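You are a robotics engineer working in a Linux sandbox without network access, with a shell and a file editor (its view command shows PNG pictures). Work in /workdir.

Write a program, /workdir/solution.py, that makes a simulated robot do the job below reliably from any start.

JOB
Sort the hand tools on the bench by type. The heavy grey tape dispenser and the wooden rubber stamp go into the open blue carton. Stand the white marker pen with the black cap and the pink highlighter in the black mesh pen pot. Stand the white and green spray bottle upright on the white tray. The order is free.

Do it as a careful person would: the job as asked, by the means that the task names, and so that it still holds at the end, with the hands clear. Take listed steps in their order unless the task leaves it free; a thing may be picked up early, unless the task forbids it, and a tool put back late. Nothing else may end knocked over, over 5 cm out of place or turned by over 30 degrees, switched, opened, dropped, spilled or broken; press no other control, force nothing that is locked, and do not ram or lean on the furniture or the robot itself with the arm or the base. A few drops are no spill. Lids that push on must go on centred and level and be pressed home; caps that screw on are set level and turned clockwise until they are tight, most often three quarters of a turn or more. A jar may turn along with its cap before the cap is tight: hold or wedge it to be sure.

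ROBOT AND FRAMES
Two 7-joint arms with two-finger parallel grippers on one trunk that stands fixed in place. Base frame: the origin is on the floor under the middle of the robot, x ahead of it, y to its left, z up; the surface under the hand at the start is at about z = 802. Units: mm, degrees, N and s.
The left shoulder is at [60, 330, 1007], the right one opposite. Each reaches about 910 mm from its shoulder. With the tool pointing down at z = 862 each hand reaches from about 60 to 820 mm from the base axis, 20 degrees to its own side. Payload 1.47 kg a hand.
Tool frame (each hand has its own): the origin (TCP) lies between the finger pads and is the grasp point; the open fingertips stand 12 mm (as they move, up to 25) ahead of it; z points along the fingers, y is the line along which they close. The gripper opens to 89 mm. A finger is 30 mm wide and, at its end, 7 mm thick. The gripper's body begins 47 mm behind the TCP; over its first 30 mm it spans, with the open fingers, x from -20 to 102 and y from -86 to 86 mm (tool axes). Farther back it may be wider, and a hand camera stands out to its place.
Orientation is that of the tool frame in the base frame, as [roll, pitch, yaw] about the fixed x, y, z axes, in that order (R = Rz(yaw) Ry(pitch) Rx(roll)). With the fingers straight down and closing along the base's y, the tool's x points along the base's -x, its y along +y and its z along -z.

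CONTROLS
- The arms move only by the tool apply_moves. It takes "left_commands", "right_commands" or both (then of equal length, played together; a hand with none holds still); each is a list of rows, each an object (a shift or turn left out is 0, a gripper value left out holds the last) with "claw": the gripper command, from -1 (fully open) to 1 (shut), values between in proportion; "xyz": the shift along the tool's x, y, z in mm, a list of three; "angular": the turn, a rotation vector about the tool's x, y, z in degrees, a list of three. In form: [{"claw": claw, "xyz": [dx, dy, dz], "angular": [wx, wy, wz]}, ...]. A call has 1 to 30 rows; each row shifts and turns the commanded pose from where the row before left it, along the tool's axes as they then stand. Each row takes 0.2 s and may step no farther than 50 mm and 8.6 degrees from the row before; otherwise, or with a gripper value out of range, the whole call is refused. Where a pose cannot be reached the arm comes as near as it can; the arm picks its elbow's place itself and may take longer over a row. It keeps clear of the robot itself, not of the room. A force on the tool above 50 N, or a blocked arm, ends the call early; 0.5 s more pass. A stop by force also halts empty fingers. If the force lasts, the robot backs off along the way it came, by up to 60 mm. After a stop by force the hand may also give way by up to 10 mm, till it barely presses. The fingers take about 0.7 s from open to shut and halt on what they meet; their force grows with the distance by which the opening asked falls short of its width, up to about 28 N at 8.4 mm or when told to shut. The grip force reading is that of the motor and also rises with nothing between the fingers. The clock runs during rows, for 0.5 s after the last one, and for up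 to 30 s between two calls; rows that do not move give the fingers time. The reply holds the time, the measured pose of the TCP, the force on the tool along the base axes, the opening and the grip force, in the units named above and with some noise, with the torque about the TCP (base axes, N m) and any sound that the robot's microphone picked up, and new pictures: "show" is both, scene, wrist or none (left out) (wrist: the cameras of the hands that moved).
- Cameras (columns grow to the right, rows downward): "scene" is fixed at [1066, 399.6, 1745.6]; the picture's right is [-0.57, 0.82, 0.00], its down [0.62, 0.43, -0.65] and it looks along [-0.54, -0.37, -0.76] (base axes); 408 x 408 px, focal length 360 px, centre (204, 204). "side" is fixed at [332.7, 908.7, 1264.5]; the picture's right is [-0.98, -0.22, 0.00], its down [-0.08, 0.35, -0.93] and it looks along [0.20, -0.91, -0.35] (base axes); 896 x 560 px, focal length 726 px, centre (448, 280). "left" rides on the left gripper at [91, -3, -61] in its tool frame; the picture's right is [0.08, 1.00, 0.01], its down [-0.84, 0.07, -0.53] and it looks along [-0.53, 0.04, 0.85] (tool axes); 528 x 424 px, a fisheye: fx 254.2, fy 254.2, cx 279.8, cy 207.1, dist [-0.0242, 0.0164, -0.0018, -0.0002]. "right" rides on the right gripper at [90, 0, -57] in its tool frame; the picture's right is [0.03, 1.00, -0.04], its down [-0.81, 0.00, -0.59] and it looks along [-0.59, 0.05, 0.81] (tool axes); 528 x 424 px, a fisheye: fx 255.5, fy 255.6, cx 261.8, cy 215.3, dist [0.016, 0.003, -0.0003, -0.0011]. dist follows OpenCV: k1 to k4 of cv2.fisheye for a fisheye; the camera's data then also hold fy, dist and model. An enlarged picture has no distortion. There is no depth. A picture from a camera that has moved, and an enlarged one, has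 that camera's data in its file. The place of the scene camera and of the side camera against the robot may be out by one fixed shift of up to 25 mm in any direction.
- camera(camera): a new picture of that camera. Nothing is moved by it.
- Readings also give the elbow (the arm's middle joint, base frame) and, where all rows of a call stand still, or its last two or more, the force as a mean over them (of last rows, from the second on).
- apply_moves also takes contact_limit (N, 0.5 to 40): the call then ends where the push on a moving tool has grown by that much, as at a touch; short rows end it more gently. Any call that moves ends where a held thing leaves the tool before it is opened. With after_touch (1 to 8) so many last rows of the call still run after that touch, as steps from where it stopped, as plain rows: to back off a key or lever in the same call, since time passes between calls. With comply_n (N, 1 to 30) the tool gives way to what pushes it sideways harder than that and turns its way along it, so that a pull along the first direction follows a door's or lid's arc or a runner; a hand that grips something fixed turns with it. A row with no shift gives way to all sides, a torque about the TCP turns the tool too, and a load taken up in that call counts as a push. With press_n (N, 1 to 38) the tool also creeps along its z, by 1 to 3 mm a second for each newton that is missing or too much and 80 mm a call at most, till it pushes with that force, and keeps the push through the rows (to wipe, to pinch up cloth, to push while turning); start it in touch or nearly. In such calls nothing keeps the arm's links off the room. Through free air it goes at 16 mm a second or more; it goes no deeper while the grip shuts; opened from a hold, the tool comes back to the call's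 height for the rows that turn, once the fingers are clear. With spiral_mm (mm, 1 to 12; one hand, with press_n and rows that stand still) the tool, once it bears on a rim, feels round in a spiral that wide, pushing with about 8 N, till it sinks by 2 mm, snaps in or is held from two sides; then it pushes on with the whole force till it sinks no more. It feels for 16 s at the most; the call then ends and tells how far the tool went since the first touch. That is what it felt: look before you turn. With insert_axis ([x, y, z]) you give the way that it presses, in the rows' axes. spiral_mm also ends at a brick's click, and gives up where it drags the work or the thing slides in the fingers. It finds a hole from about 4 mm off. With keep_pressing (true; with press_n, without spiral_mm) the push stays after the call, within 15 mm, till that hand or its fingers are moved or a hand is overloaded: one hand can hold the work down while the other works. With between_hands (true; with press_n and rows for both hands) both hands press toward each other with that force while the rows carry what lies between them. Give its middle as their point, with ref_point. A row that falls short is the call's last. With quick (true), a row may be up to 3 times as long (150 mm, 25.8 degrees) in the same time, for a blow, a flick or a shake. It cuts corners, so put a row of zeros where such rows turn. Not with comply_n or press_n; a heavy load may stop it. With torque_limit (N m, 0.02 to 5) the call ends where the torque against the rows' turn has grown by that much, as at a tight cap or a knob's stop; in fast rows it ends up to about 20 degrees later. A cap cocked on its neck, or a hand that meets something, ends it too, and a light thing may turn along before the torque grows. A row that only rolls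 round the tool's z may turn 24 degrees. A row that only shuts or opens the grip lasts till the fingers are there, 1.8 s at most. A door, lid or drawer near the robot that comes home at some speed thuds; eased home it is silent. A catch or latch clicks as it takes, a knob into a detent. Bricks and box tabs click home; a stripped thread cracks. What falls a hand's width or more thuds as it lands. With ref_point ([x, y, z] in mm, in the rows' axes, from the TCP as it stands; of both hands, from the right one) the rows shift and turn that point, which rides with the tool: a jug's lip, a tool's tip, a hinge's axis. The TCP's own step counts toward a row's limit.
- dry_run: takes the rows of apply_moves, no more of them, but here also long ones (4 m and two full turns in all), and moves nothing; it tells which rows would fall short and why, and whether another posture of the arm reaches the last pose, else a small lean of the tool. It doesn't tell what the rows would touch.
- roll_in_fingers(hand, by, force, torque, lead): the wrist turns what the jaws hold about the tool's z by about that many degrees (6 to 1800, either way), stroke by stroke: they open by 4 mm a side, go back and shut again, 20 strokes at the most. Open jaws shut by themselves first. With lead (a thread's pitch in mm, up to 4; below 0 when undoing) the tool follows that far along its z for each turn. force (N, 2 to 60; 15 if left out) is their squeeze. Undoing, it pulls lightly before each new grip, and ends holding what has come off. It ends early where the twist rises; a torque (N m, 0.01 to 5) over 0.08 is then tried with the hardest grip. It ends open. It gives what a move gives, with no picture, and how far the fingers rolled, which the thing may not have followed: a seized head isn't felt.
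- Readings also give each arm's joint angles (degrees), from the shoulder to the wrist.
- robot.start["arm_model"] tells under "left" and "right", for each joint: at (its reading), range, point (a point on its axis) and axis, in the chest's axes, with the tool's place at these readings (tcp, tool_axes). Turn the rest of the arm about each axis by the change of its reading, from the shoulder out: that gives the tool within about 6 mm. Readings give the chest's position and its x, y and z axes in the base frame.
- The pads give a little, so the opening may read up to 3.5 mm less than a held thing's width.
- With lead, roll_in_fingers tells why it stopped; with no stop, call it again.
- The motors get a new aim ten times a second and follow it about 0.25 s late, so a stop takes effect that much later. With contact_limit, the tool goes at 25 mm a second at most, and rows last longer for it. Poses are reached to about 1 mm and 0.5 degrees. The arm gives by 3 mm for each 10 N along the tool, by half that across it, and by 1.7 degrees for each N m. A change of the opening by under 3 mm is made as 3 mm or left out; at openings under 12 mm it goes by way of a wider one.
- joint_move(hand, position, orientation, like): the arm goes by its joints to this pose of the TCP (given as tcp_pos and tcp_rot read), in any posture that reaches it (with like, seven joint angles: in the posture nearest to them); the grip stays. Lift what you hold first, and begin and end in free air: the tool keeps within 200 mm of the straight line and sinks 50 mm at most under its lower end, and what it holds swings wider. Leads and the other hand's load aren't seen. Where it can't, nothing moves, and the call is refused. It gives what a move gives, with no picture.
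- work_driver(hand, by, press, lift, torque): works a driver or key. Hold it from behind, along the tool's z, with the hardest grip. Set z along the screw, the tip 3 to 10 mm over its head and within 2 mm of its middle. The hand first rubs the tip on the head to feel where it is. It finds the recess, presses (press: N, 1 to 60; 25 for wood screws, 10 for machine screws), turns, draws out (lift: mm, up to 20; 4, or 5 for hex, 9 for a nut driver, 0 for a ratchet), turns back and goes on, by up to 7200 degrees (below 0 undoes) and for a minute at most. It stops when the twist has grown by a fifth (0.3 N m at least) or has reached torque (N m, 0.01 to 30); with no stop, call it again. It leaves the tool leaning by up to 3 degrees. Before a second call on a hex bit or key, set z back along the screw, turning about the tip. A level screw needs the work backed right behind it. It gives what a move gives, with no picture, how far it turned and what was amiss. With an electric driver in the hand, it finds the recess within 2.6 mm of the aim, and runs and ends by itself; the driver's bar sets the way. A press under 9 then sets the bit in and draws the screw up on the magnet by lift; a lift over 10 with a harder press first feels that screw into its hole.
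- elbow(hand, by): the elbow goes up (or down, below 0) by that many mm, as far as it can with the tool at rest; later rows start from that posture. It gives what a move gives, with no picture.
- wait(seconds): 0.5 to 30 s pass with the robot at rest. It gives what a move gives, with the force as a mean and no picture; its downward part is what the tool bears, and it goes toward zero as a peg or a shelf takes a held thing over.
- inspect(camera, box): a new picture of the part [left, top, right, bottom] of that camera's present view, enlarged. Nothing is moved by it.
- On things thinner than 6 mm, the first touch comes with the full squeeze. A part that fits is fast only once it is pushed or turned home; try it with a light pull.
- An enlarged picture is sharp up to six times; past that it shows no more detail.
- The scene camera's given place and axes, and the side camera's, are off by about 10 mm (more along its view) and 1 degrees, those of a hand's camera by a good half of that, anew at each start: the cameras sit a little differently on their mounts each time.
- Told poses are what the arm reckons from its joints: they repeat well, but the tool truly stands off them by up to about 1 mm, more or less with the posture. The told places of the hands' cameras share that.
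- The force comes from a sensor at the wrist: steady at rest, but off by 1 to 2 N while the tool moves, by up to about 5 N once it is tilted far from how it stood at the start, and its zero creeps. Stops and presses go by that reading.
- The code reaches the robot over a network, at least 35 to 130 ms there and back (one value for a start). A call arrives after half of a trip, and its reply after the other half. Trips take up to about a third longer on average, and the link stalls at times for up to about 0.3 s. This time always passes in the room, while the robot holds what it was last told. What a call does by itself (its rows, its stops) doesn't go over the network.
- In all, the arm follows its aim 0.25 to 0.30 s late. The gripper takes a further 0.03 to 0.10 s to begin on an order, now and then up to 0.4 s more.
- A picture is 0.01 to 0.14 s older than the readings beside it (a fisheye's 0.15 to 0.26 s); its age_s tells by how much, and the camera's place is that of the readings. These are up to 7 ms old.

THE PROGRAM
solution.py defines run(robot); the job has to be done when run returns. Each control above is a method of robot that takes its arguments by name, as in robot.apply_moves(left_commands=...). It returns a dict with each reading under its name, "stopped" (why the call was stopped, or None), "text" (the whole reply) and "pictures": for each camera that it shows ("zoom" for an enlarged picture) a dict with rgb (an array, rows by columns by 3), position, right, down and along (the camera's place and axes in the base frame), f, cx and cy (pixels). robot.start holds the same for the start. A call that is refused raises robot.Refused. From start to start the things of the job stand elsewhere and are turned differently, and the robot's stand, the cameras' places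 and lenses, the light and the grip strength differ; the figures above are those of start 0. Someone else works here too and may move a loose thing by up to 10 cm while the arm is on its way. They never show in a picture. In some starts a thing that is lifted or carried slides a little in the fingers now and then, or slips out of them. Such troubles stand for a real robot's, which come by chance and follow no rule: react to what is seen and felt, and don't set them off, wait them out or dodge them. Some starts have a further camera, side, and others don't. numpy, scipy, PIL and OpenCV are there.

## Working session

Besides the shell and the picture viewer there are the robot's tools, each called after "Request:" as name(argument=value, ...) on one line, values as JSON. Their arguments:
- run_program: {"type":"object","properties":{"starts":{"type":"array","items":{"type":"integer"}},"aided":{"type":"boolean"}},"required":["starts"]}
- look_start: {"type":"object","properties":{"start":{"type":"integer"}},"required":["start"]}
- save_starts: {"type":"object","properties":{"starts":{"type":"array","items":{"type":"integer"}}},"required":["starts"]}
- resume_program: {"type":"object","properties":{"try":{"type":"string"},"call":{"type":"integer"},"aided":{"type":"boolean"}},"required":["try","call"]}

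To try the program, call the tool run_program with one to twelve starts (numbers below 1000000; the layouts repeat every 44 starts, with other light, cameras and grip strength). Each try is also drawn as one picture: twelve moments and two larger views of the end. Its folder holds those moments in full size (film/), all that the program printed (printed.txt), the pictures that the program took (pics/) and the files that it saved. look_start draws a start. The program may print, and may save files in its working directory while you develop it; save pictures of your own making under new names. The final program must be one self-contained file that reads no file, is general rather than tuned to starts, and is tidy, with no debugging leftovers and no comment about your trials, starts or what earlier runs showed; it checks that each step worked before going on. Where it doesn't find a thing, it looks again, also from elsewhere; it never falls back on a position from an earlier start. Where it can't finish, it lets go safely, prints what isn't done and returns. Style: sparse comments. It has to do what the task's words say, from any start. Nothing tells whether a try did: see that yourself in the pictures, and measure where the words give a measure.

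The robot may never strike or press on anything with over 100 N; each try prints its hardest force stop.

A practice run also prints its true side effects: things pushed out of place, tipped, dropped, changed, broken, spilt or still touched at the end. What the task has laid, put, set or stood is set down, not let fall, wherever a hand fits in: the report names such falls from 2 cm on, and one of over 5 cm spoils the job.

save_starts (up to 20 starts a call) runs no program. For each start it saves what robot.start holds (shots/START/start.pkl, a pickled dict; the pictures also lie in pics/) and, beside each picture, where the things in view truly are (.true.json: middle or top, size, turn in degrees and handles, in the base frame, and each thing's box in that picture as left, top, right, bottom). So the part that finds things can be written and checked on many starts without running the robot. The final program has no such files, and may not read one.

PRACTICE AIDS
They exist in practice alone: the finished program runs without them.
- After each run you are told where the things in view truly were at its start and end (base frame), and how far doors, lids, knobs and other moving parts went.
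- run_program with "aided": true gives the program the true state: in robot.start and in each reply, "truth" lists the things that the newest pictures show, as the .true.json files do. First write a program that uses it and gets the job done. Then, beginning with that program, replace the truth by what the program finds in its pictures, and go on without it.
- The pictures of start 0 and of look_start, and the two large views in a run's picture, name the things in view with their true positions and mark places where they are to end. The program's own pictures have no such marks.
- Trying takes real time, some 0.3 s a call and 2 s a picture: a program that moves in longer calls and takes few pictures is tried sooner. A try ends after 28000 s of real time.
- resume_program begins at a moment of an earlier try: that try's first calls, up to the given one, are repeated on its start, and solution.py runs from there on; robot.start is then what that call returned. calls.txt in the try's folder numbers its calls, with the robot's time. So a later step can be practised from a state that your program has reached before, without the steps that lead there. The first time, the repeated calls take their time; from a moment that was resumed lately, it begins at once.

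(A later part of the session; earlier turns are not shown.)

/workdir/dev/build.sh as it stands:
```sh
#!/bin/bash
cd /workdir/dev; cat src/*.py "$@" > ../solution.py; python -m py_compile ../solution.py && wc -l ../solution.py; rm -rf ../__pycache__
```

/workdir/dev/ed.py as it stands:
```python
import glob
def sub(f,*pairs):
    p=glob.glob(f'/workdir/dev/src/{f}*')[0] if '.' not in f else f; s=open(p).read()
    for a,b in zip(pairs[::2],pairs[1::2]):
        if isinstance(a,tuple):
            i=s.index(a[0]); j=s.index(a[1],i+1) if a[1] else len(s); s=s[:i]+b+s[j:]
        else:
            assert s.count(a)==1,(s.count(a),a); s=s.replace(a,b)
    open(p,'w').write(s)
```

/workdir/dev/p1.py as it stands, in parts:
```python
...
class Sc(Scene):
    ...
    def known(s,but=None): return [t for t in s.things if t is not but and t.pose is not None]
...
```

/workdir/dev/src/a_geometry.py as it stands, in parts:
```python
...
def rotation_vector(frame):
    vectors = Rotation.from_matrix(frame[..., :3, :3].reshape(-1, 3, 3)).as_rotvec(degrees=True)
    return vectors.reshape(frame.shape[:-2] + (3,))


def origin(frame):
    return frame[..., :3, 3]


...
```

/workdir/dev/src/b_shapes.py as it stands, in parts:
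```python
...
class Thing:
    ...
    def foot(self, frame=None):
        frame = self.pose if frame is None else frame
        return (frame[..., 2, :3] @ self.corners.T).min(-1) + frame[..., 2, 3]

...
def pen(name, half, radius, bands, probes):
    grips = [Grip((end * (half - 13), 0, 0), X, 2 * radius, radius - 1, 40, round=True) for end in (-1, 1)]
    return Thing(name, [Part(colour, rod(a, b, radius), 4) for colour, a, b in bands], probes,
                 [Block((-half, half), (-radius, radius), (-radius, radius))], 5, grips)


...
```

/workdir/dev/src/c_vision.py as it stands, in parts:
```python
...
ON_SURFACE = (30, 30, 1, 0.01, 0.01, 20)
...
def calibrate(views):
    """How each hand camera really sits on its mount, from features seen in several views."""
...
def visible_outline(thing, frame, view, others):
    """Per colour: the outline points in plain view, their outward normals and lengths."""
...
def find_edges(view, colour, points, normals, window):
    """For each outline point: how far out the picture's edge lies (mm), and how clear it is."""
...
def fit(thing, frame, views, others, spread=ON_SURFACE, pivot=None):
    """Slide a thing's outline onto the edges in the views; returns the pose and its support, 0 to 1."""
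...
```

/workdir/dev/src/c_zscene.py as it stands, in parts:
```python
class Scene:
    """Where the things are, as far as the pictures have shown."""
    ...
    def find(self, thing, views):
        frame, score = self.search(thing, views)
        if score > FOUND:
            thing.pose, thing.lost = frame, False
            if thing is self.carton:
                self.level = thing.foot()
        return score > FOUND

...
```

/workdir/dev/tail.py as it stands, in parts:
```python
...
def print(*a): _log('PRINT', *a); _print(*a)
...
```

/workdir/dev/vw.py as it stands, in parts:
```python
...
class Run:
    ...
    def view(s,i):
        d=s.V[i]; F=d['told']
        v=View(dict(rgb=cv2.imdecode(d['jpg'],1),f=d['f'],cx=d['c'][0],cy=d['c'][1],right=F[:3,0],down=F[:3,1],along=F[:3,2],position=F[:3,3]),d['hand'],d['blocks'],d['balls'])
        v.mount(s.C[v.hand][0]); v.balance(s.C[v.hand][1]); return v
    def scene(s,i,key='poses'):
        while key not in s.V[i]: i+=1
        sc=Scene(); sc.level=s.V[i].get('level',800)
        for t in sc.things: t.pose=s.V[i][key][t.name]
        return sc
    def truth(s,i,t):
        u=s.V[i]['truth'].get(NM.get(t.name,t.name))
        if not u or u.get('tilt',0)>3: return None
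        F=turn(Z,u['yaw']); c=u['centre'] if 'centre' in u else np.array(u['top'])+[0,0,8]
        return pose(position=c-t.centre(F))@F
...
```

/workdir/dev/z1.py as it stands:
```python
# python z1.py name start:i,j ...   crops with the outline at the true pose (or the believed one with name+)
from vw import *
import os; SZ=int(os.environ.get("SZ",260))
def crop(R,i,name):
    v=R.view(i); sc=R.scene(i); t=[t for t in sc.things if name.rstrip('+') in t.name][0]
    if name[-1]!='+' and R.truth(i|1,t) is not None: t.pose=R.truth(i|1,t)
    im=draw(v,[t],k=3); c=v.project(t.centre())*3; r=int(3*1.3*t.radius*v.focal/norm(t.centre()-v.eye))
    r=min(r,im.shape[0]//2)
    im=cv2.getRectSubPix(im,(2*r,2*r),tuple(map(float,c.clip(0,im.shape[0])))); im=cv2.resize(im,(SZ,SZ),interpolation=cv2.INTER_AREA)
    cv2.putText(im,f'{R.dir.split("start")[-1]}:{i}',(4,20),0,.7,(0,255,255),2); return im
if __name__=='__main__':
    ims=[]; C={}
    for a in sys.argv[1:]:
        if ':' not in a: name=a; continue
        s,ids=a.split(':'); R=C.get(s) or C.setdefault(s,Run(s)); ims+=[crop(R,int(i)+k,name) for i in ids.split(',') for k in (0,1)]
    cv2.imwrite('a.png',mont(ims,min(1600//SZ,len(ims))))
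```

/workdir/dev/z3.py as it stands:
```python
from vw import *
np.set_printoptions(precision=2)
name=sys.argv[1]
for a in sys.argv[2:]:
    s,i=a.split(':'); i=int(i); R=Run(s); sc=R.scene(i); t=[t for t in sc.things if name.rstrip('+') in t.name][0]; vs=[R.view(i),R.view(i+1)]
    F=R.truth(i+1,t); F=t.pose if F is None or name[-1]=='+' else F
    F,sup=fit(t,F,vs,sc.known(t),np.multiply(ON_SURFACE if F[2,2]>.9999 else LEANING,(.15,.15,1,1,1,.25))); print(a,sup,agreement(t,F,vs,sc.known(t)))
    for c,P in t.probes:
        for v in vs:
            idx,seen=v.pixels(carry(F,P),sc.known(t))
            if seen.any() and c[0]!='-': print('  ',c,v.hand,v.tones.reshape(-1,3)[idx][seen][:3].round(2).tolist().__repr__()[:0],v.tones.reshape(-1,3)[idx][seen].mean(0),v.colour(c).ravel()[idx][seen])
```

```bash
cd /workdir/dev; python - <<'E'
from ed import sub
sub('b_shapes','(end * (half - 13), 0, 0)','(end * hold, 0, 0)','def pen(name, half, radius, bands','def pen(name, half, radius, hold, bands','"highlighter", 61, 8.2, ','"highlighter", 61, 8.2, 53,\n        ','"marker pen", 67.5, 8.7, ','"marker pen", 67.5, 8.7, 57,\n        ')
E
export OMP_NUM_THREADS=1; (REV=1 python p1.py 0 0 2 3 9 12 14 25 26 > o1.txt 2>&1 & python p1.py 0 0 2 3 9 12 14 25 26 > o2.txt 2>&1; wait); cat o1.txt o2.txt | cut -c1-100;  SZ=260 python z1.py stamp 26:108,96,58
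```

```text
 0 | sta l0 0.4 | pen r1 0.9 | bot r0 0.7 H36 | hig r0 2.7 | dis l0 4.8 20s  fallen:
 2 | sta l0 0.3 | pen l1 0.4 | dis l0 1.6 | hig r0 2.7 | bot r0 0.9 H36 19s  fallen:
 3 | sta l0 0.3 | pen l0 0.4 | bot r0 1.0 H36 | hig l1 2.9 | dis l0 7.7 18s  fallen:
 9 | sta l0 0.3 | pen l0 0.8 | dis l0 1.5 | bot r0 1.0 H36 NONE ['highlighter']22s  fallen:
12 | sta l0 0.2 | pen r1 0.7 | dis l0 2.2 | bot r0 0.7 H36 | hig r1 3.3 16s  fallen:
14 | pen r0 0.6 | sta l0 0.9 | hig r1 2.4 | bot r0 1.0 H36 | dis l1 6.2 18s  fallen:
25 | sta l0 0.2 | pen l1 0.5 | hig r0 4.3 | bot r1 3.3 H36 | dis l1 5.6 14s  fallen:
26 | sta l0 0.3 | pen r1 0.6 | bot r0 0.5 H36 | hig r0 4.2 | dis l1 4.6 16s  fallen:
 0 | hig r0 0.5 | bot r0 0.7 H36 | pen r1 2.4 | dis l0 2.9 | sta l0 0.5 23s  fallen:
 2 | hig r0 0.6 | dis l0 1.2 | sta l0 0.6 | pen l1 2.3 | bot r0 0.9 H36 23s  fallen:
 3 | hig r0 0.8 | pen l0 2.3 | dis l0 2.3 | sta l0 2.6 | bot r0 1.0 H36 22s  fallen:
 9 | dis l0 0.8 | sta l0 0.7 | hig l0 1.6 | bot r0 1.0 H36 | pen l0 3.5 21s  fallen:
12 | dis l0 0.9 | sta l0 0.4 | hig r1 1.1 | pen r1 2.4 | bot r0 0.7 H36 18s  fallen:
14 | hig r1 0.5 | pen r0 2.3 | bot r0 1.0 H36 | dis l1 5.8 | sta l0 1.1 22s  fallen:
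25 | hig r0 1.5 | pen l1 2.5 | dis l1 5.2 | sta l0 0.4 | bot r1 3.3 H36 19s  fallen:
26 | hig r0 0.8 | bot r0 0.5 H36 | pen r1 3.2 | dis l1 4.6 | sta l0 0.3 22s  fallen:
```

View /workdir/dev/a.png

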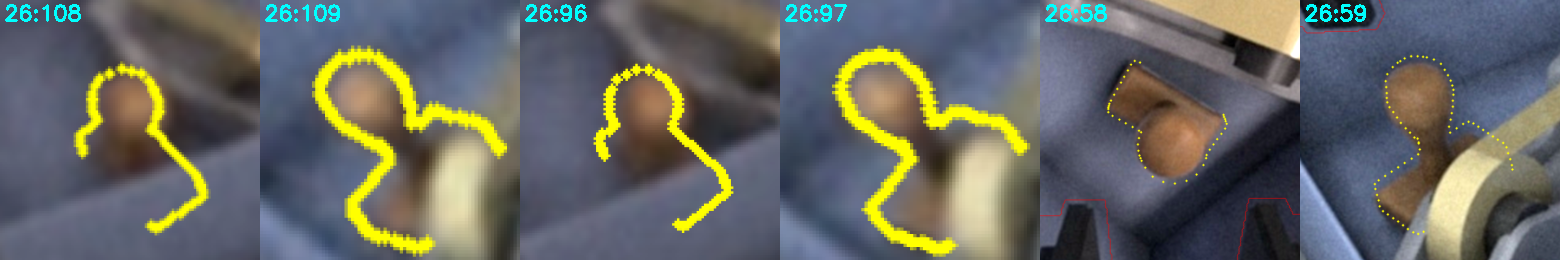

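```bash
cd /workdir/dev; python - <<'E'
from ed import sub
sub('c_vision','''    clarity = contrast / (contrast + 0.08) * (0.25''','''    faint = 0.02 + 0.05 * tones[..., 0].mean(1, keepdims=True)
    clarity = contrast / (contrast + faint) * (0.25''')
E
export OMP_NUM_THREADS=1; python z3.py stamp 26:58 26:96; python e1.py 011 '' 0.3 | grep -v '^    low'; ./build.sh tail.py
```

```text
26:58 0.32932781958451157 (np.float64(0.9465224932225912), np.float64(1.0))
   wood left  [-0.39  0.28 -0.34] [1. 1. 1. 1.]
   wood right  [-0.54  0.29 -0.34] [1. 1. 1. 1.]
   wood left  [-0.48  0.25 -0.32] [0.83 1.   1.   1.  ]
   wood right  [-0.54  0.19 -0.26] [1.  0.2]
26:96 0.27583937976520195 (np.float64(0.7040757725255967), np.float64(1.0))
   wood left  [-0.18  0.25 -0.31] [1. 1. 1. 1.]
   wood right  [-0.12  0.22 -0.2 ] [1.   0.56 0.96 0.  ]
   wood left  [-0.4   0.24 -0.2 ] [1. 0.]
   wood right  [-0.26  0.11 -0.09] [0.17 0.   0.04]
rubber stamp    n=32 sup [0.38 0.42 0.66] score [0.29 0.35 0.58] err [1.72 4.   4.49] flip [0. 0. 0.] wrong [0.01 0.07 0.16]
highlighter     n=62 sup [0.61 0.68 0.86] score [0.5  0.59 0.76] err [1.39 2.61 3.58] flip [0.65 0.77 0.84] wrong [0.   0.06 0.36]
tape dispenser  n=31 sup [0.33 0.68 0.76] score [0.18 0.5  0.63] err [1.83 3.47 3.95] flip [0.31 0.52 0.69] wrong [0.01 0.1  0.35]
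carton          n=29 sup [0.56 0.82 0.95] score [0.5  0.67 0.84] err [1.27 2.5  5.05] flip [0. 0. 0.] wrong [0.14 0.28 0.41]
marker pen      n=6 sup [0.79 0.81 0.84] score [0.58 0.61 0.69] err [1.59 2.85 2.87] flip [0.2  0.26 0.26] wrong [0.04 0.05 0.05]
tray            n=28 sup [0.61 0.68 0.9 ] score [0.44 0.51 0.72] err [ 5.07  8.63 10.2 ] flip [0. 0. 0.] wrong [0.14 0.39 0.45]
pen pot         n=38 sup [0.53 0.66 0.78] score [0.34 0.49 0.58] err [1.4  2.96 4.48] flip [0. 0. 0.] wrong [0.06 0.21 0.43]
spray bottle    n=19 sup [0.64 0.71 0.81] score [0.52 0.61 0.77] err [2.19 3.75 4.04] flip [0.2  0.25 0.27] wrong [0.03 0.06 0.11]
1628 ../solution.py
```

```bash
cd /workdir/dev; cat > z2.py <<'E'
from vw import *
np.set_printoptions(precision=1,linewidth=250)
R=Run(26); i=58; sc=R.scene(i); t=sc.things[6]; vs=[R.view(i),R.view(i+1)]; F0=R.truth(i+1,t)
F,sup=fit(t,F0,vs,sc.known(t),np.multiply(ON_SURFACE,(.15,.15,1,1,1,.25))); print(sup,origin(F)-origin(F0),rotation_vector(inv(F0)@F),t.foot(F0),sc.level,t.foot())
for v in vs:
    for c,P,N,L in visible_outline(t,F,v,sc.known(t)):
        o,cl,st=find_edges(v,c,P,N,3); print(st,L.sum()); print(o[::2]); print(cl[::2])
E
python z2.py
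```

```text
0.32932781958451157 [ 2.3 -1.8 -0.2] [-0.   0.  -0.5] 796.0 788.2272797206664 788.1127376388034
0.6771891748273188 135.77175495054496
[-5.8 -1.5 -2.1 -1.5 -3.8 -1.2 -6.1 -1.7 -0.7 -1.2 -1.2 -1.3  0.2 -0.8 -0.1 -0.  -0.1 -0.9 -0.1  0.2  0.5 -0.2]
[0.5 0.2 0.2 0.3 0.6 0.2 0.6 0.3 0.2 0.7 0.2 0.2 0.1 0.4 0.2 0.8 0.6 0.2 0.7 0.2 0.2 0.5]
0.5989300215223128 175.75378722947156
[-1.1 -1.5  1.1 -3.1 -1.2  0.1 -3.2 -3.1 -3.3  0.5 -3.2 -3.6 -2.1 -4.8 -4.8 -5.  -3.3 -4.6 -3.6 -0.5 -3.5 -3.5  1.2 -1.3  1.  -1.6  3.9 -1.8  2.4  4.6 -0.5]
[0.4 0.4 0.7 0.3 0.1 0.1 0.2 0.4 0.7 0.3 0.2 0.2 0.3 0.6 0.3 0.7 0.2 0.3 0.4 0.2 0.2 0.2 0.3 0.3 0.2 0.3 0.5 0.2 0.2 0.4 0.2]
```

```bash
cd /workdir/dev; python - <<'E'
from ed import sub
sub('c_vision','''    inside, outside = member[:, :-4], member[:, 4:]
''','''    inside, outside = cv2.dilate(member, np.ones((1, 4)), anchor=(3, 0))[:, :-4], member[:, 4:]
''','(1 - 0.4 * outside)','(1 - 0.5 * outside)')
E
export OMP_NUM_THREADS=1; python z2.py | head -1; python e1.py 011 '' 0.3 | grep -v '^    low'; ./build.sh tail.py; grep -h 'find carton' ../runs/01*/log.txt | cut -c1-70
```

```text
0.698854483124629 [ 1.2 -1.3 -0.7] [-0.   0.  -0.8] 796.0 788.2272797206664 788.1127376388034
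rubber stamp    n=32 sup [0.54 0.61 0.78] score [0.46 0.55 0.69] err [1.62 3.87 4.87] flip [0. 0. 0.] wrong [0.01 0.05 0.18]
highlighter     n=62 sup [0.57 0.66 0.86] score [0.44 0.58 0.77] err [1.38 2.5  3.52] flip [0.64 0.76 0.84] wrong [0.   0.06 0.36]
tape dispenser  n=31 sup [0.39 0.72 0.84] score [0.22 0.54 0.67] err [1.97 3.47 3.85] flip [0.33 0.51 0.71] wrong [0.01 0.08 0.33]
carton          n=29 sup [0.73 0.91 0.97] score [0.65 0.73 0.88] err [1.21 2.47 4.47] flip [0. 0. 0.] wrong [0.06 0.29 0.4 ]
marker pen      n=6 sup [0.72 0.75 0.82] score [0.5  0.55 0.67] err [1.44 2.51 2.81] flip [0.2  0.24 0.25] wrong [0.03 0.06 0.08]
tray            n=28 sup [0.71 0.82 0.91] score [0.5  0.58 0.75] err [5.35 7.68 8.75] flip [0. 0. 0.] wrong [0.14 0.4  0.5 ]
pen pot         n=38 sup [0.55 0.67 0.75] score [0.35 0.51 0.57] err [1.47 2.99 4.74] flip [0. 0. 0.] wrong [0.06 0.21 0.4 ]
spray bottle    n=19 sup [0.68 0.73 0.82] score [0.56 0.6  0.78] err [2.2  3.74 4.19] flip [0.19 0.24 0.29] wrong [0.02 0.06 0.1 ]
1628 ../solution.py
  find carton True [0.86] err [-0.1 -0.6 -1.4] yaw -0 ttilt 0
  find carton True [0.89] err [0.1 0.3 1.3] yaw -1 ttilt 0
  find carton True [0.85] err [ 1.5  1.5 -0.8] yaw 1 ttilt 0
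  find carton True [0.86] err [-1.4  1.2 -3. ] yaw -0 ttilt 0
  find carton True [0.84] err [ 0.5  0.4 -0.4] yaw 0 ttilt 0
  find carton True [0.83] err [-0.8  0.5  0.9] yaw 1 ttilt 0
  find carton True [0.93] err [ 0.1 -0.5 -1.8] yaw -0 ttilt 0
  find carton True [0.96] err [0.2 0.4 1. ] yaw -1 ttilt 0
  find carton True [0.91] err [ 2.   1.3 -1. ] yaw 0 ttilt 0
  find carton True [0.91] err [-0.   0.7 -1. ] yaw 0 ttilt 0
  find carton True [0.92] err [-2.1  1.1 -2.6] yaw 0 ttilt 0
  find carton True [0.91] err [ 1.4 -1.2 -3.8] yaw -0 ttilt 0
```

Request:
run_program(starts=[4,5,6,8,9,11,12,13,14,16,33,37], aided=true)

```text
start 4: the program ran to its end; ended at 389 s after 246 calls; force stops 0; side effects: none; picture: runs/012_start4/film.png
truly, at the start (base frame, mm): tape dispenser middle [502.0, 432.0, 842.0], turned -155.0 degrees; display carton middle [704.0, 245.0, 861.0], turned -75.0 degrees; rubber stamp middle [397.0, 121.0, 845.0], turned -126.0 degrees; spray bottle middle [450.0, -328.0, 941.0], turned 95.0 degrees; weighing tray top [701.0, -322.0, 809.0], turned -174.0 degrees; marker pen middle [464.0, -46.0, 815.0], turned 157.0 degrees; pen pot middle [695.0, -89.0, 855.0], turned -26.0 degrees; highlighter middle [532.0, 94.0, 815.0], turned 154.0 degrees; spray bottle trigger middle [453.0, -365.0, 1031.0], turned to -0.0 degrees (shut 0.0, open 20.0)
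truly, at the end (base frame, mm): tape dispenser middle [676.0, 239.0, 846.0], turned -151.0 degrees; display carton middle [705.0, 245.0, 861.0], turned -75.0 degrees; rubber stamp middle [792.0, 266.0, 849.0], turned -91.0 degrees; spray bottle middle [704.0, -327.0, 945.0], turned 111.0 degrees; weighing tray top [701.0, -322.0, 809.0], turned -174.0 degrees; marker pen middle [683.0, -71.0, 878.0], turned 35.0 degrees; pen pot middle [695.0, -89.0, 855.0], turned -26.0 degrees; highlighter middle [708.0, -82.0, 870.0], turned 39.0 degrees
truly, parts that move: spray bottle trigger turns from 0 (shut) to 20 (open) degrees: -0 at the start, -0 to -0 on the way, -0 at the end; bench basket front left wheel turns from 0 (shut) to 360 (open) degrees: 0 at the start, 0 to 0 on the way, 0 at the end; bench basket pull handle turns from 0 (shut) to 140 (open) degrees: -0 at the start, -0 to -0 on the way, -0 at the end; bench basket front handle turns from 0 (shut) to 92 (open) degrees: -0 at the start, -0 to -0 on the way, -0 at the end; scanner power switch turns from -9 (shut) to 9 (open) degrees: 9 at the start, 9 to 9 on the way, 9 at the end; white ruled notebook cover turns from 0 (shut) to 180 (open) degrees: -0 at the start, -0 to -0 on the way, -0 at the end; blue grid notebook cover turns from 0 (shut) to 180 (open) degrees: -0 at the start, -0 to -0 on the way, -0 at the end; printer power switch slides from 0 (shut) to 16 (open) mm: 0 at the start, 0 to 0 on the way, 0 at the end
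Setback: the highlighter slipped out of the fingers

start 5: the program ran to its end; ended at 409 s after 245 calls; force stops 0; side effects: none; picture: runs/012_start5/film.png
truly, at the start (base frame, mm): tape dispenser middle [492.0, 384.0, 839.0], turned 43.0 degrees; display carton middle [744.0, 363.0, 858.0], turned -86.0 degrees; rubber stamp middle [440.0, 163.0, 842.0], turned -125.0 degrees; spray bottle middle [656.0, -280.0, 938.0], turned -93.0 degrees; weighing tray top [851.0, -190.0, 806.0], turned -81.0 degrees; marker pen middle [596.0, 51.0, 813.0], turned -39.0 degrees; pen pot middle [777.0, 201.0, 852.0], turned -155.0 degrees; highlighter middle [541.0, -121.0, 812.0], turned 106.0 degrees; spray bottle trigger middle [657.0, -243.0, 1029.0], turned to -0.0 degrees (shut 0.0, open 20.0)
truly, at the end (base frame, mm): tape dispenser middle [728.0, 377.0, 843.0], turned 34.0 degrees; display carton middle [744.0, 364.0, 858.0], turned -86.0 degrees; rubber stamp middle [682.0, 418.0, 846.0], turned -160.0 degrees; spray bottle middle [850.0, -187.0, 942.0], turned -125.0 degrees; weighing tray top [851.0, -190.0, 806.0], turned -81.0 degrees; marker pen middle [791.0, 180.0, 875.0], turned 107.0 degrees; pen pot middle [778.0, 202.0, 852.0], turned -155.0 degrees; highlighter middle [787.0, 211.0, 867.0], turned -132.0 degrees
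truly, parts that move: spray bottle trigger turns from 0 (shut) to 20 (open) degrees: -0 at the start, -0 to -0 on the way, -0 at the end; bench basket front left wheel turns from 0 (shut) to 360 (open) degrees: 0 at the start, 0 to 0 on the way, 0 at the end; bench basket pull handle turns from 0 (shut) to 140 (open) degrees: -0 at the start, -0 to -0 on the way, -0 at the end; bench basket front handle turns from 0 (shut) to 92 (open) degrees: -0 at the start, -0 to -0 on the way, -0 at the end; white ruled notebook cover turns from 0 (shut) to 180 (open) degrees: -0 at the start, -0 to -0 on the way, -0 at the end; scanner power switch turns from -9 (shut) to 9 (open) degrees: 9 at the start, 9 to 9 on the way, 9 at the end; printer power switch slides from 0 (shut) to 16 (open) mm: 0 at the start, 0 to 0 on the way, 0 at the end; blue grid notebook cover turns from 0 (shut) to 180 (open) degrees: -0 at the start, -0 to -0 on the way, -0 at the end

start 6: the program ran to its end; ended at 389 s after 264 calls; force stops 0; side effects: none; picture: runs/012_start6/film.png
truly, at the start (base frame, mm): tape dispenser middle [414.0, 595.0, 831.0], turned 145.0 degrees; display carton middle [695.0, 386.0, 850.0], turned -97.0 degrees; rubber stamp middle [532.0, 248.0, 834.0], turned 167.0 degrees; spray bottle middle [492.0, -315.0, 930.0], turned 32.0 degrees; weighing tray top [758.0, -66.0, 798.0], turned -85.0 degrees; marker pen middle [456.0, 91.0, 804.0], turned 102.0 degrees; pen pot middle [742.0, 204.0, 844.0], turned -180.0 degrees; highlighter middle [515.0, -13.0, 804.0], turned 4.0 degrees; spray bottle trigger middle [461.0, -335.0, 1020.0], turned to -0.0 degrees (shut 0.0, open 20.0)
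truly, at the end (base frame, mm): tape dispenser middle [669.0, 390.0, 835.0], turned -172.0 degrees; display carton middle [695.0, 386.0, 850.0], turned -97.0 degrees; rubber stamp middle [791.0, 417.0, 838.0], turned -141.0 degrees; spray bottle middle [739.0, -67.0, 934.0], turned 18.0 degrees; weighing tray top [758.0, -66.0, 798.0], turned -85.0 degrees; marker pen middle [755.0, 223.0, 867.0], turned -173.0 degrees; pen pot middle [742.0, 204.0, 844.0], turned -180.0 degrees; highlighter middle [736.0, 199.0, 860.0], turned 22.0 degrees
truly, parts that move: spray bottle trigger turns from 0 (shut) to 20 (open) degrees: -0 at the start, -0 to -0 on the way, -0 at the end; bench basket front left wheel turns from 0 (shut) to 360 (open) degrees: 0 at the start, 0 to 0 on the way, 0 at the end; white ruled notebook cover turns from 0 (shut) to 180 (open) degrees: -0 at the start, -0 to -0 on the way, -0 at the end; bench basket pull handle turns from 0 (shut) to 140 (open) degrees: -0 at the start, -0 to -0 on the way, -0 at the end; bench basket front right wheel turns from 0 (shut) to 360 (open) degrees: 0 at the start, 0 to 0 on the way, 0 at the end; bench basket front handle turns from 0 (shut) to 92 (open) degrees: -0 at the start, -0 to -0 on the way, -0 at the end; scanner power switch turns from -9 (shut) to 9 (open) degrees: 9 at the start, 9 to 9 on the way, 9 at the end; blue grid notebook cover turns from 0 (shut) to 180 (open) degrees: -0 at the start, -0 to -0 on the way, -0 at the end
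Setback: the highlighter slipped out of the fingers
Setback: the marker pen slipped out of the fingers

start 8: the program did not end by itself; ended at 44 s after 33 calls; force stops 0; side effects: none; picture: runs/012_start8/film.png
truly, at the start (base frame, mm): tape dispenser middle [535.0, 563.0, 843.0], turned 86.0 degrees; display carton middle [718.0, 385.0, 862.0], turned -105.0 degrees; rubber stamp middle [576.0, 216.0, 846.0], turned 29.0 degrees; spray bottle middle [450.0, -133.0, 942.0], turned -27.0 degrees; weighing tray top [760.0, -92.0, 810.0], turned 170.0 degrees; marker pen middle [421.0, 81.0, 816.0], turned -21.0 degrees; pen pot middle [772.0, 195.0, 856.0], turned 13.0 degrees; highlighter middle [539.0, 105.0, 815.0], turned 69.0 degrees; spray bottle trigger middle [417.0, -117.0, 1032.0], turned to -0.0 degrees (shut 0.0, open 20.0)
truly, at the end (base frame, mm): tape dispenser middle [535.0, 563.0, 843.0], turned 86.0 degrees; display carton middle [718.0, 385.0, 862.0], turned -105.0 degrees; rubber stamp middle [576.0, 216.0, 846.0], turned 29.0 degrees; spray bottle middle [450.0, -133.0, 942.0], turned -27.0 degrees; weighing tray top [760.0, -92.0, 810.0], turned 170.0 degrees; marker pen middle [421.0, 81.0, 816.0], turned -21.0 degrees; pen pot middle [772.0, 195.0, 856.0], turned 13.0 degrees; highlighter middle [539.0, 105.0, 815.0], turned 69.0 degrees; spray bottle trigger middle [417.0, -117.0, 1032.0], turned to -0.0 degrees (shut 0.0, open 20.0)
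truly, parts that move: spray bottle trigger turns from 0 (shut) to 20 (open) degrees: -0 at the start, -0 to -0 on the way, -0 at the end

start 9: the program ran to its end; ended at 435 s after 279 calls; force stops 0; side effects: none; picture: runs/012_start9/film.png
truly, at the start (base frame, mm): tape dispenser middle [528.0, 402.0, 842.0], turned 147.0 degrees; display carton middle [668.0, 230.0, 861.0], turned -82.0 degrees; rubber stamp middle [359.0, 85.0, 845.0], turned 15.0 degrees; spray bottle middle [507.0, -289.0, 941.0], turned -141.0 degrees; weighing tray top [924.0, -189.0, 809.0], turned -150.0 degrees; marker pen middle [455.0, -30.0, 815.0], turned 65.0 degrees; pen pot middle [861.0, 79.0, 855.0], turned -71.0 degrees; highlighter middle [616.0, -97.0, 815.0], turned -90.0 degrees; spray bottle trigger middle [536.0, -266.0, 1031.0], turned to -0.0 degrees (shut 0.0, open 20.0)
truly, at the end (base frame, mm): tape dispenser middle [669.0, 231.0, 846.0], turned 172.0 degrees; display carton middle [668.0, 230.0, 861.0], turned -82.0 degrees; rubber stamp middle [675.0, 291.0, 849.0], turned -1.0 degrees; spray bottle middle [868.0, -209.0, 945.0], turned -167.0 degrees; weighing tray top [924.0, -189.0, 809.0], turned -150.0 degrees; marker pen middle [852.0, 98.0, 878.0], turned -47.0 degrees; pen pot middle [862.0, 79.0, 855.0], turned -71.0 degrees; highlighter middle [873.0, 82.0, 869.0], turned -162.0 degrees
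truly, parts that move: spray bottle trigger turns from 0 (shut) to 20 (open) degrees: -0 at the start, -0 to -0 on the way, -0 at the end; bench basket front left wheel turns from 0 (shut) to 360 (open) degrees: 0 at the start, 0 to 0 on the way, 0 at the end; bench basket pull handle turns from 0 (shut) to 140 (open) degrees: -0 at the start, -0 to -0 on the way, -0 at the end; bench basket front handle turns from 0 (shut) to 92 (open) degrees: -0 at the start, -0 to -0 on the way, -0 at the end; scanner power switch turns from -9 (shut) to 9 (open) degrees: 9 at the start, 9 to 9 on the way, 9 at the end; blue grid notebook cover turns from 0 (shut) to 180 (open) degrees: -0 at the start, -0 to -0 on the way, -0 at the end; green plain notebook cover turns from 0 (shut) to 180 (open) degrees: -0 at the start, -0 to -0 on the way, -0 at the end; white ruled notebook cover turns from 0 (shut) to 180 (open) degrees: -0 at the start, -0 to -0 on the way, -0 at the end
Setback: the highlighter slipped out of the fingers

start 11: the program ran to its end; ended at 423 s after 260 calls; force stops 0; side effects: none; picture: runs/012_start11/film.png
truly, at the start (base frame, mm): tape dispenser middle [457.0, 105.0, 842.0], turned 140.0 degrees; display carton middle [663.0, 317.0, 861.0], turned 86.0 degrees; rubber stamp middle [554.0, -11.0, 845.0], turned 0.0 degrees; spray bottle middle [470.0, -441.0, 941.0], turned -12.0 degrees; weighing tray top [813.0, -286.0, 809.0], turned -79.0 degrees; marker pen middle [502.0, -143.0, 815.0], turned -51.0 degrees; pen pot middle [722.0, 10.0, 855.0], turned -159.0 degrees; highlighter middle [626.0, -90.0, 814.0], turned -89.0 degrees; spray bottle trigger middle [434.0, -434.0, 1031.0], turned to -0.0 degrees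 (shut 0.0, open 20.0)
truly, at the end (base frame, mm): tape dispenser middle [635.0, 333.0, 846.0], turned 146.0 degrees; display carton middle [663.0, 317.0, 861.0], turned 86.0 degrees; rubber stamp middle [570.0, 295.0, 849.0], turned -4.0 degrees; spray bottle middle [816.0, -282.0, 945.0], turned 10.0 degrees; weighing tray top [813.0, -286.0, 809.0], turned -79.0 degrees; marker pen middle [742.0, 11.0, 877.0], turned 114.0 degrees; pen pot middle [722.0, 10.0, 855.0], turned -159.0 degrees; highlighter middle [724.0, 23.0, 869.0], turned -102.0 degrees
truly, parts that move: spray bottle trigger turns from 0 (shut) to 20 (open) degrees: -0 at the start, -0 to -0 on the way, -0 at the end; bench basket front left wheel turns from 0 (shut) to 360 (open) degrees: 0 at the start, 0 to 0 on the way, 0 at the end; bench basket pull handle turns from 0 (shut) to 140 (open) degrees: -0 at the start, -0 to -0 on the way, -0 at the end; bench basket front handle turns from 0 (shut) to 92 (open) degrees: -0 at the start, -0 to -0 on the way, -0 at the end; white ruled notebook cover turns from 0 (shut) to 180 (open) degrees: -0 at the start, -0 to -0 on the way, -0 at the end; scanner power switch turns from -9 (shut) to 9 (open) degrees: 9 at the start, 9 to 9 on the way, 9 at the end; blue grid notebook cover turns from 0 (shut) to 180 (open) degrees: -0 at the start, -0 to -0 on the way, -0 at the end; green plain notebook cover turns from 0 (shut) to 180 (open) degrees: -0 at the start, -0 to -0 on the way, -0 at the end

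start 12: the program ran to its end; ended at 463 s after 307 calls; force stops 0; side effects: none; picture: runs/012_start12/film.png
truly, at the start (base frame, mm): tape dispenser middle [476.0, 253.0, 829.0], turned -142.0 degrees; display carton middle [736.0, 283.0, 848.0], turned -110.0 degrees; rubber stamp middle [593.0, -6.0, 832.0], turned -100.0 degrees; spray bottle middle [526.0, -494.0, 928.0], turned -79.0 degrees; weighing tray top [742.0, -330.0, 796.0], turned 103.0 degrees; marker pen middle [485.0, -123.0, 802.0], turned 103.0 degrees; pen pot middle [864.0, -27.0, 842.0], turned -78.0 degrees; highlighter middle [658.0, -92.0, 801.0], turned 11.0 degrees; spray bottle trigger middle [518.0, -459.0, 1018.0], turned to -0.0 degrees (shut 0.0, open 20.0)
truly, at the end (base frame, mm): tape dispenser middle [696.0, 298.0, 833.0], turned -155.0 degrees; display carton middle [736.0, 283.0, 848.0], turned -110.0 degrees; rubber stamp middle [836.0, 295.0, 836.0], turned -65.0 degrees; spray bottle middle [724.0, -318.0, 932.0], turned -29.0 degrees; weighing tray top [742.0, -330.0, 796.0], turned 103.0 degrees; marker pen middle [865.0, -51.0, 864.0], turned -157.0 degrees; pen pot middle [865.0, -27.0, 842.0], turned -78.0 degrees; highlighter middle [875.0, -28.0, 855.0], turned -1.0 degrees
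truly, parts that move: spray bottle trigger turns from 0 (shut) to 20 (open) degrees: -0 at the start, -0 to -0 on the way, -0 at the end; bench basket front left wheel turns from 0 (shut) to 360 (open) degrees: 0 at the start, 0 to 0 on the way, 0 at the end; bench basket pull handle turns from 0 (shut) to 140 (open) degrees: -0 at the start, -0 to -0 on the way, -0 at the end; bench basket front handle turns from 0 (shut) to 92 (open) degrees: -0 at the start, -0 to -0 on the way, -0 at the end; scanner power switch turns from -9 (shut) to 9 (open) degrees: 9 at the start, 9 to 9 on the way, 9 at the end; white ruled notebook cover turns from 0 (shut) to 180 (open) degrees: -0 at the start, -0 to -0 on the way, -0 at the end; blue grid notebook cover turns from 0 (shut) to 180 (open) degrees: -0 at the start, -0 to -0 on the way, -0 at the end; printer power switch slides from 0 (shut) to 16 (open) mm: 0 at the start, 0 to 0 on the way, 0 at the end
Setback: the rubber stamp slipped out of the fingers
Setback: the marker pen slipped out of the fingers

start 13: the program ran to its end; ended at 370 s after 238 calls; force stops 0; side effects: none; picture: runs/012_start13/film.png
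truly, at the start (base frame, mm): tape dispenser middle [528.0, 440.0, 839.0], turned 154.0 degrees; display carton middle [772.0, 308.0, 858.0], turned -101.0 degrees; rubber stamp middle [485.0, 23.0, 842.0], turned 28.0 degrees; spray bottle middle [582.0, -260.0, 938.0], turned -59.0 degrees; weighing tray top [820.0, -174.0, 806.0], turned -102.0 degrees; marker pen middle [629.0, -91.0, 812.0], turned -109.0 degrees; pen pot middle [728.0, 150.0, 852.0], turned -77.0 degrees; highlighter middle [524.0, 216.0, 812.0], turned -16.0 degrees; spray bottle trigger middle [563.0, -228.0, 1028.0], turned to -0.0 degrees (shut 0.0, open 20.0)
truly, at the end (base frame, mm): tape dispenser middle [742.0, 314.0, 843.0], turned 169.0 degrees; display carton middle [772.0, 308.0, 858.0], turned -101.0 degrees; rubber stamp middle [862.0, 306.0, 846.0], turned 108.0 degrees; spray bottle middle [822.0, -175.0, 942.0], turned 6.0 degrees; weighing tray top [820.0, -174.0, 806.0], turned -102.0 degrees; marker pen middle [719.0, 172.0, 875.0], turned -2.0 degrees; pen pot middle [729.0, 151.0, 852.0], turned -77.0 degrees; highlighter middle [741.0, 153.0, 866.0], turned 12.0 degrees
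truly, parts that move: spray bottle trigger turns from 0 (shut) to 20 (open) degrees: -0 at the start, -0 to -0 on the way, -0 at the end; bench basket front left wheel turns from 0 (shut) to 360 (open) degrees: 0 at the start, 0 to 0 on the way, 0 at the end; white ruled notebook cover turns from 0 (shut) to 180 (open) degrees: -0 at the start, -0 to -0 on the way, -0 at the end; bench basket pull handle turns from 0 (shut) to 140 (open) degrees: -0 at the start, -0 to -0 on the way, -0 at the end; bench basket front handle turns from 0 (shut) to 92 (open) degrees: -0 at the start, -0 to -0 on the way, -0 at the end; scanner power switch turns from -9 (shut) to 9 (open) degrees: 9 at the start, 9 to 9 on the way, 9 at the end; blue grid notebook cover turns from 0 (shut) to 180 (open) degrees: -0 at the start, -0 to -0 on the way, -0 at the end

start 14: the program did not end by itself; ended at 49 s after 37 calls; force stops 0; side effects: none; picture: runs/012_start14/film.png
truly, at the start (base frame, mm): tape dispenser middle [598.0, 337.0, 831.0], turned 168.0 degrees; display carton middle [821.0, 179.0, 850.0], turned -10.0 degrees; rubber stamp middle [535.0, 19.0, 834.0], turned -62.0 degrees; spray bottle middle [456.0, -530.0, 930.0], turned 71.0 degrees; weighing tray top [828.0, -332.0, 798.0], turned 81.0 degrees; marker pen middle [447.0, -201.0, 804.0], turned 129.0 degrees; pen pot middle [830.0, -79.0, 844.0], turned 137.0 degrees; highlighter middle [596.0, -81.0, 804.0], turned -21.0 degrees; bench basket pull handle middle [769.0, 612.0, 1021.0], turned to -0.0 degrees (shut 0.0, open 140.0); spray bottle trigger middle [444.0, -565.0, 1020.0], turned to -0.0 degrees (shut 0.0, open 20.0)
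truly, at the end (base frame, mm): tape dispenser middle [598.0, 337.0, 831.0], turned 168.0 degrees; display carton middle [821.0, 179.0, 850.0], turned -10.0 degrees; rubber stamp middle [535.0, 19.0, 834.0], turned -62.0 degrees; spray bottle middle [456.0, -530.0, 930.0], turned 71.0 degrees; weighing tray top [828.0, -332.0, 798.0], turned 81.0 degrees; marker pen middle [447.0, -201.0, 804.0], turned 129.0 degrees; pen pot middle [830.0, -79.0, 844.0], turned 137.0 degrees; highlighter middle [596.0, -81.0, 804.0], turned -21.0 degrees; spray bottle trigger middle [444.0, -565.0, 1020.0], turned to -0.0 degrees (shut 0.0, open 20.0)
truly, parts that move: bench basket pull handle turns from 0 (shut) to 140 (open) degrees: -0 at the start, -0 to -0 on the way, -0 at the end; spray bottle trigger turns from 0 (shut) to 20 (open) degrees: -0 at the start, -0 to -0 on the way, -0 at the end

start 16: the program ran to its end; ended at 425 s after 259 calls; force stops 0; side effects: none; picture: runs/012_start16/film.png
truly, at the start (base frame, mm): tape dispenser middle [433.0, 409.0, 845.0], turned -88.0 degrees; display carton middle [655.0, 413.0, 864.0], turned -99.0 degrees; rubber stamp middle [484.0, 96.0, 848.0], turned -7.0 degrees; spray bottle middle [548.0, -259.0, 944.0], turned 150.0 degrees; weighing tray top [785.0, 11.0, 812.0], turned -179.0 degrees; marker pen middle [458.0, 13.0, 818.0], turned 158.0 degrees; pen pot middle [814.0, 197.0, 858.0], turned 100.0 degrees; highlighter middle [566.0, -116.0, 817.0], turned 41.0 degrees; spray bottle trigger middle [580.0, -277.0, 1034.0], turned to -0.0 degrees (shut 0.0, open 20.0)
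truly, at the end (base frame, mm): tape dispenser middle [639.0, 416.0, 849.0], turned -129.0 degrees; display carton middle [655.0, 414.0, 864.0], turned -99.0 degrees; rubber stamp middle [710.0, 390.0, 852.0], turned 53.0 degrees; spray bottle middle [774.0, 23.0, 948.0], turned 151.0 degrees; weighing tray top [785.0, 11.0, 812.0], turned -179.0 degrees; marker pen middle [803.0, 178.0, 880.0], turned -45.0 degrees; pen pot middle [815.0, 197.0, 858.0], turned 100.0 degrees; highlighter middle [824.0, 188.0, 872.0], turned 134.0 degrees
truly, parts that move: spray bottle trigger turns from 0 (shut) to 20 (open) degrees: -0 at the start, -0 to -0 on the way, -0 at the end; scanner power switch turns from -9 (shut) to 9 (open) degrees: 9 at the start, 9 to 9 on the way, 9 at the end; white ruled notebook cover turns from 0 (shut) to 180 (open) degrees: -0 at the start, -0 to -0 on the way, -0 at the end; blue grid notebook cover turns from 0 (shut) to 180 (open) degrees: -0 at the start, -0 to -0 on the way, -0 at the end; bench basket front left wheel turns from 0 (shut) to 360 (open) degrees: 0 at the start, 0 to 0 on the way, 0 at the end; bench basket pull handle turns from 0 (shut) to 140 (open) degrees: -0 at the start, -0 to -0 on the way, -0 at the end; bench basket front handle turns from 0 (shut) to 92 (open) degrees: -0 at the start, -0 to -0 on the way, -0 at the end

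start 33: the program ran to its end; ended at 411 s after 242 calls; force stops 0; side effects: none; picture: runs/012_start33/film.png
truly, at the start (base frame, mm): tape dispenser middle [226.0, 592.0, 834.0], turned -148.0 degrees; display carton middle [521.0, 790.0, 853.0], turned 53.0 degrees; rubber stamp middle [274.0, 338.0, 837.0], turned -60.0 degrees; spray bottle middle [482.0, 270.0, 933.0], turned -44.0 degrees; weighing tray top [957.0, 345.0, 801.0], turned -144.0 degrees; marker pen middle [393.0, 202.0, 807.0], turned -28.0 degrees; pen pot middle [716.0, 563.0, 847.0], turned 115.0 degrees; highlighter middle [497.0, 523.0, 807.0], turned -176.0 degrees; spray bottle trigger middle [456.0, 296.0, 1023.0], turned to -0.0 degrees (shut 0.0, open 20.0); bench basket pull handle middle [133.0, 952.0, 1024.0], turned to -0.0 degrees (shut 0.0, open 140.0); bench basket front handle middle [213.0, 1014.0, 1160.0], turned to -0.0 degrees (shut 0.0, open 92.0)
truly, at the end (base frame, mm): tape dispenser middle [499.0, 809.0, 838.0], turned 173.0 degrees; display carton middle [522.0, 790.0, 853.0], turned 53.0 degrees; rubber stamp middle [530.0, 725.0, 841.0], turned -158.0 degrees; spray bottle middle [893.0, 331.0, 937.0], turned 7.0 degrees; weighing tray top [957.0, 345.0, 801.0], turned -144.0 degrees; marker pen middle [716.0, 584.0, 870.0], turned 28.0 degrees; pen pot middle [717.0, 563.0, 847.0], turned 115.0 degrees; highlighter middle [730.0, 561.0, 861.0], turned 171.0 degrees
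truly, parts that move: spray bottle trigger turns from 0 (shut) to 20 (open) degrees: -0 at the start, -0 to -0 on the way, -0 at the end; bench basket pull handle turns from 0 (shut) to 140 (open) degrees: -0 at the start, -0 to -0 on the way, -0 at the end; bench basket front handle turns from 0 (shut) to 92 (open) degrees: -0 at the start, -0 to -0 on the way, -0 at the end; bench basket front left wheel turns from 0 (shut) to 360 (open) degrees: 0 at the start, 0 to 0 on the way, 0 at the end; white ruled notebook cover turns from 0 (shut) to 180 (open) degrees: -0 at the start, -0 to -0 on the way, -0 at the end; scanner power switch turns from -9 (shut) to 9 (open) degrees: 9 at the start, 9 to 9 on the way, 9 at the end; bench basket rear left wheel turns from 0 (shut) to 360 (open) degrees: 0 at the start, 0 to 0 on the way, 0 at the end; blue grid notebook cover turns from 0 (shut) to 180 (open) degrees: -0 at the start, -0 to -0 on the way, -0 at the end

start 37: the program ran to its end; ended at 403 s after 251 calls; force stops 0; side effects: none; picture: runs/012_start37/film.png
truly, at the start (base frame, mm): tape dispenser middle [536.0, 438.0, 845.0], turned -97.0 degrees; display carton middle [809.0, 188.0, 864.0], turned -32.0 degrees; rubber stamp middle [458.0, -116.0, 848.0], turned 75.0 degrees; spray bottle middle [410.0, -340.0, 944.0], turned 50.0 degrees; weighing tray top [801.0, -127.0, 812.0], turned -175.0 degrees; marker pen middle [531.0, -200.0, 818.0], turned -132.0 degrees; pen pot middle [577.0, 80.0, 858.0], turned -156.0 degrees; highlighter middle [565.0, -65.0, 817.0], turned 48.0 degrees; spray bottle trigger middle [386.0, -368.0, 1034.0], turned to -0.0 degrees (shut 0.0, open 20.0)
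truly, at the end (base frame, mm): tape dispenser middle [790.0, 163.0, 849.0], turned 12.0 degrees; display carton middle [811.0, 187.0, 864.0], turned -32.0 degrees; rubber stamp middle [810.0, 240.0, 852.0], turned 89.0 degrees; spray bottle middle [800.0, -127.0, 948.0], turned 19.0 degrees; marker pen middle [596.0, 92.0, 881.0], turned 61.0 degrees; pen pot middle [577.0, 79.0, 858.0], turned -156.0 degrees; highlighter middle [582.0, 68.0, 872.0], turned 117.0 degrees
truly, parts that move: spray bottle trigger turns from 0 (shut) to 20 (open) degrees: -0 at the start, -0 to -0 on the way, -0 at the end; bench basket front left wheel turns from 0 (shut) to 360 (open) degrees: 0 at the start, 0 to 0 on the way, 0 at the end; bench basket pull handle turns from 0 (shut) to 140 (open) degrees: -0 at the start, -0 to -0 on the way, -0 at the end; bench basket front right wheel turns from 0 (shut) to 360 (open) degrees: 0 at the start, 0 to 0 on the way, 0 at the end; bench basket front handle turns from 0 (shut) to 92 (open) degrees: -0 at the start, -0 to -0 on the way, -0 at the end; scanner power switch turns from -9 (shut) to 9 (open) degrees: 9 at the start, 9 to 9 on the way, 9 at the end; white ruled notebook cover turns from 0 (shut) to 180 (open) degrees: -0 at the start, -0 to -0 on the way, -0 at the end; blue grid notebook cover turns from 0 (shut) to 180 (open) degrees: -0 at the start, -0 to -0 on the way, -0 at the end
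```

```bash
cd /workdir/runs; ls 012_start8 012_start8/pics | head -40; cat 012_start8/printed.txt; tail -3 012_start8/calls.txt; tail -3 012_start14/calls.txt; grep -c . 012_start4/calls.txt; sed -n 30,42p 012_start4/calls.txt | cut -c1-100; grep -h '^cpu' 012*/log.txt; cd ../dev; cat > z2.py <<'E'
from vw import *
import resource
R=Run('011_start14'); vs=[R.view(i) for i in range(10)]; sc=Scene()
m=lambda: resource.getrusage(0).ru_maxrss//1024
print(m()); t0=time.time(); calibrate(vs); print('cal',time.time()-t0,m())
for t in sc.things:
    t0=time.time(); r=sc.find(t,vs); print(t.name,r,round(time.time()-t0,1),m())
E
python z2.py; free -m; ulimit -a | grep -i 'mem\|cpu'
```

```text
012_start8:
calls.txt
film
film.png
pics
printed.txt
solution.py

012_start8/pics:
000_left.json
000_left.png
000_right.json
000_right.png
000_scene.json
000_scene.png
000_side.json
000_side.png
005_zoom.json
005_zoom.png
006_zoom.json
006_zoom.png
013_zoom.json
013_zoom.png
018_zoom.json
018_zoom.png
022_zoom.json
022_zoom.png
028_zoom.json
028_zoom.png
032_zoom.json
032_zoom.png
035_zoom.json
035_zoom.png
039_zoom.json
039_zoom.png
040_zoom.json
040_zoom.png
31 44.1 s apply_moves
32 44.2 s inspect
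33 44.4 s inspect
35 48.5 s apply_moves
36 48.5 s inspect
37 48.5 s inspect
246
30 40.8 s apply_moves
31 40.9 s inspect
32 43.2 s apply_moves
33 44.4 s apply_moves
34 45.2 s apply_moves
35 45.3 s inspect
36 45.4 s inspect
37 77.2 s apply_moves
38 78.4 s apply_moves
39 79.5 s apply_moves
40 82.5 s apply_moves
41 83.7 s apply_moves
42 84.5 s apply_moves
cpu 54.38
cpu 61.91
cpu 52.57
cpu 76.68
cpu 61.09
cpu 64.04
cpu 64.39
cpu 63.54
cpu 60.03
cpu 74.93
189
cal 0.8127996921539307 250
carton True 1.2 284
shelf True 1.6 335
tray True 1.0 346
pen pot True 0.3 346
spray bottle True 0.6 346
tape dispenser True 0.3 346
rubber stamp True 1.1 384
highlighter True 1.5 384
marker pen True 4.4 617
               total        used        free      shared  buff/cache   available
Mem:            3984         370        3276          13         562        3614
Swap:              0           0           0
max locked memory           (kbytes, -l) 8192
max memory size             (kbytes, -m) unlimited
cpu time                   (seconds, -t) unlimited
virtual memory              (kbytes, -v) unlimited
```

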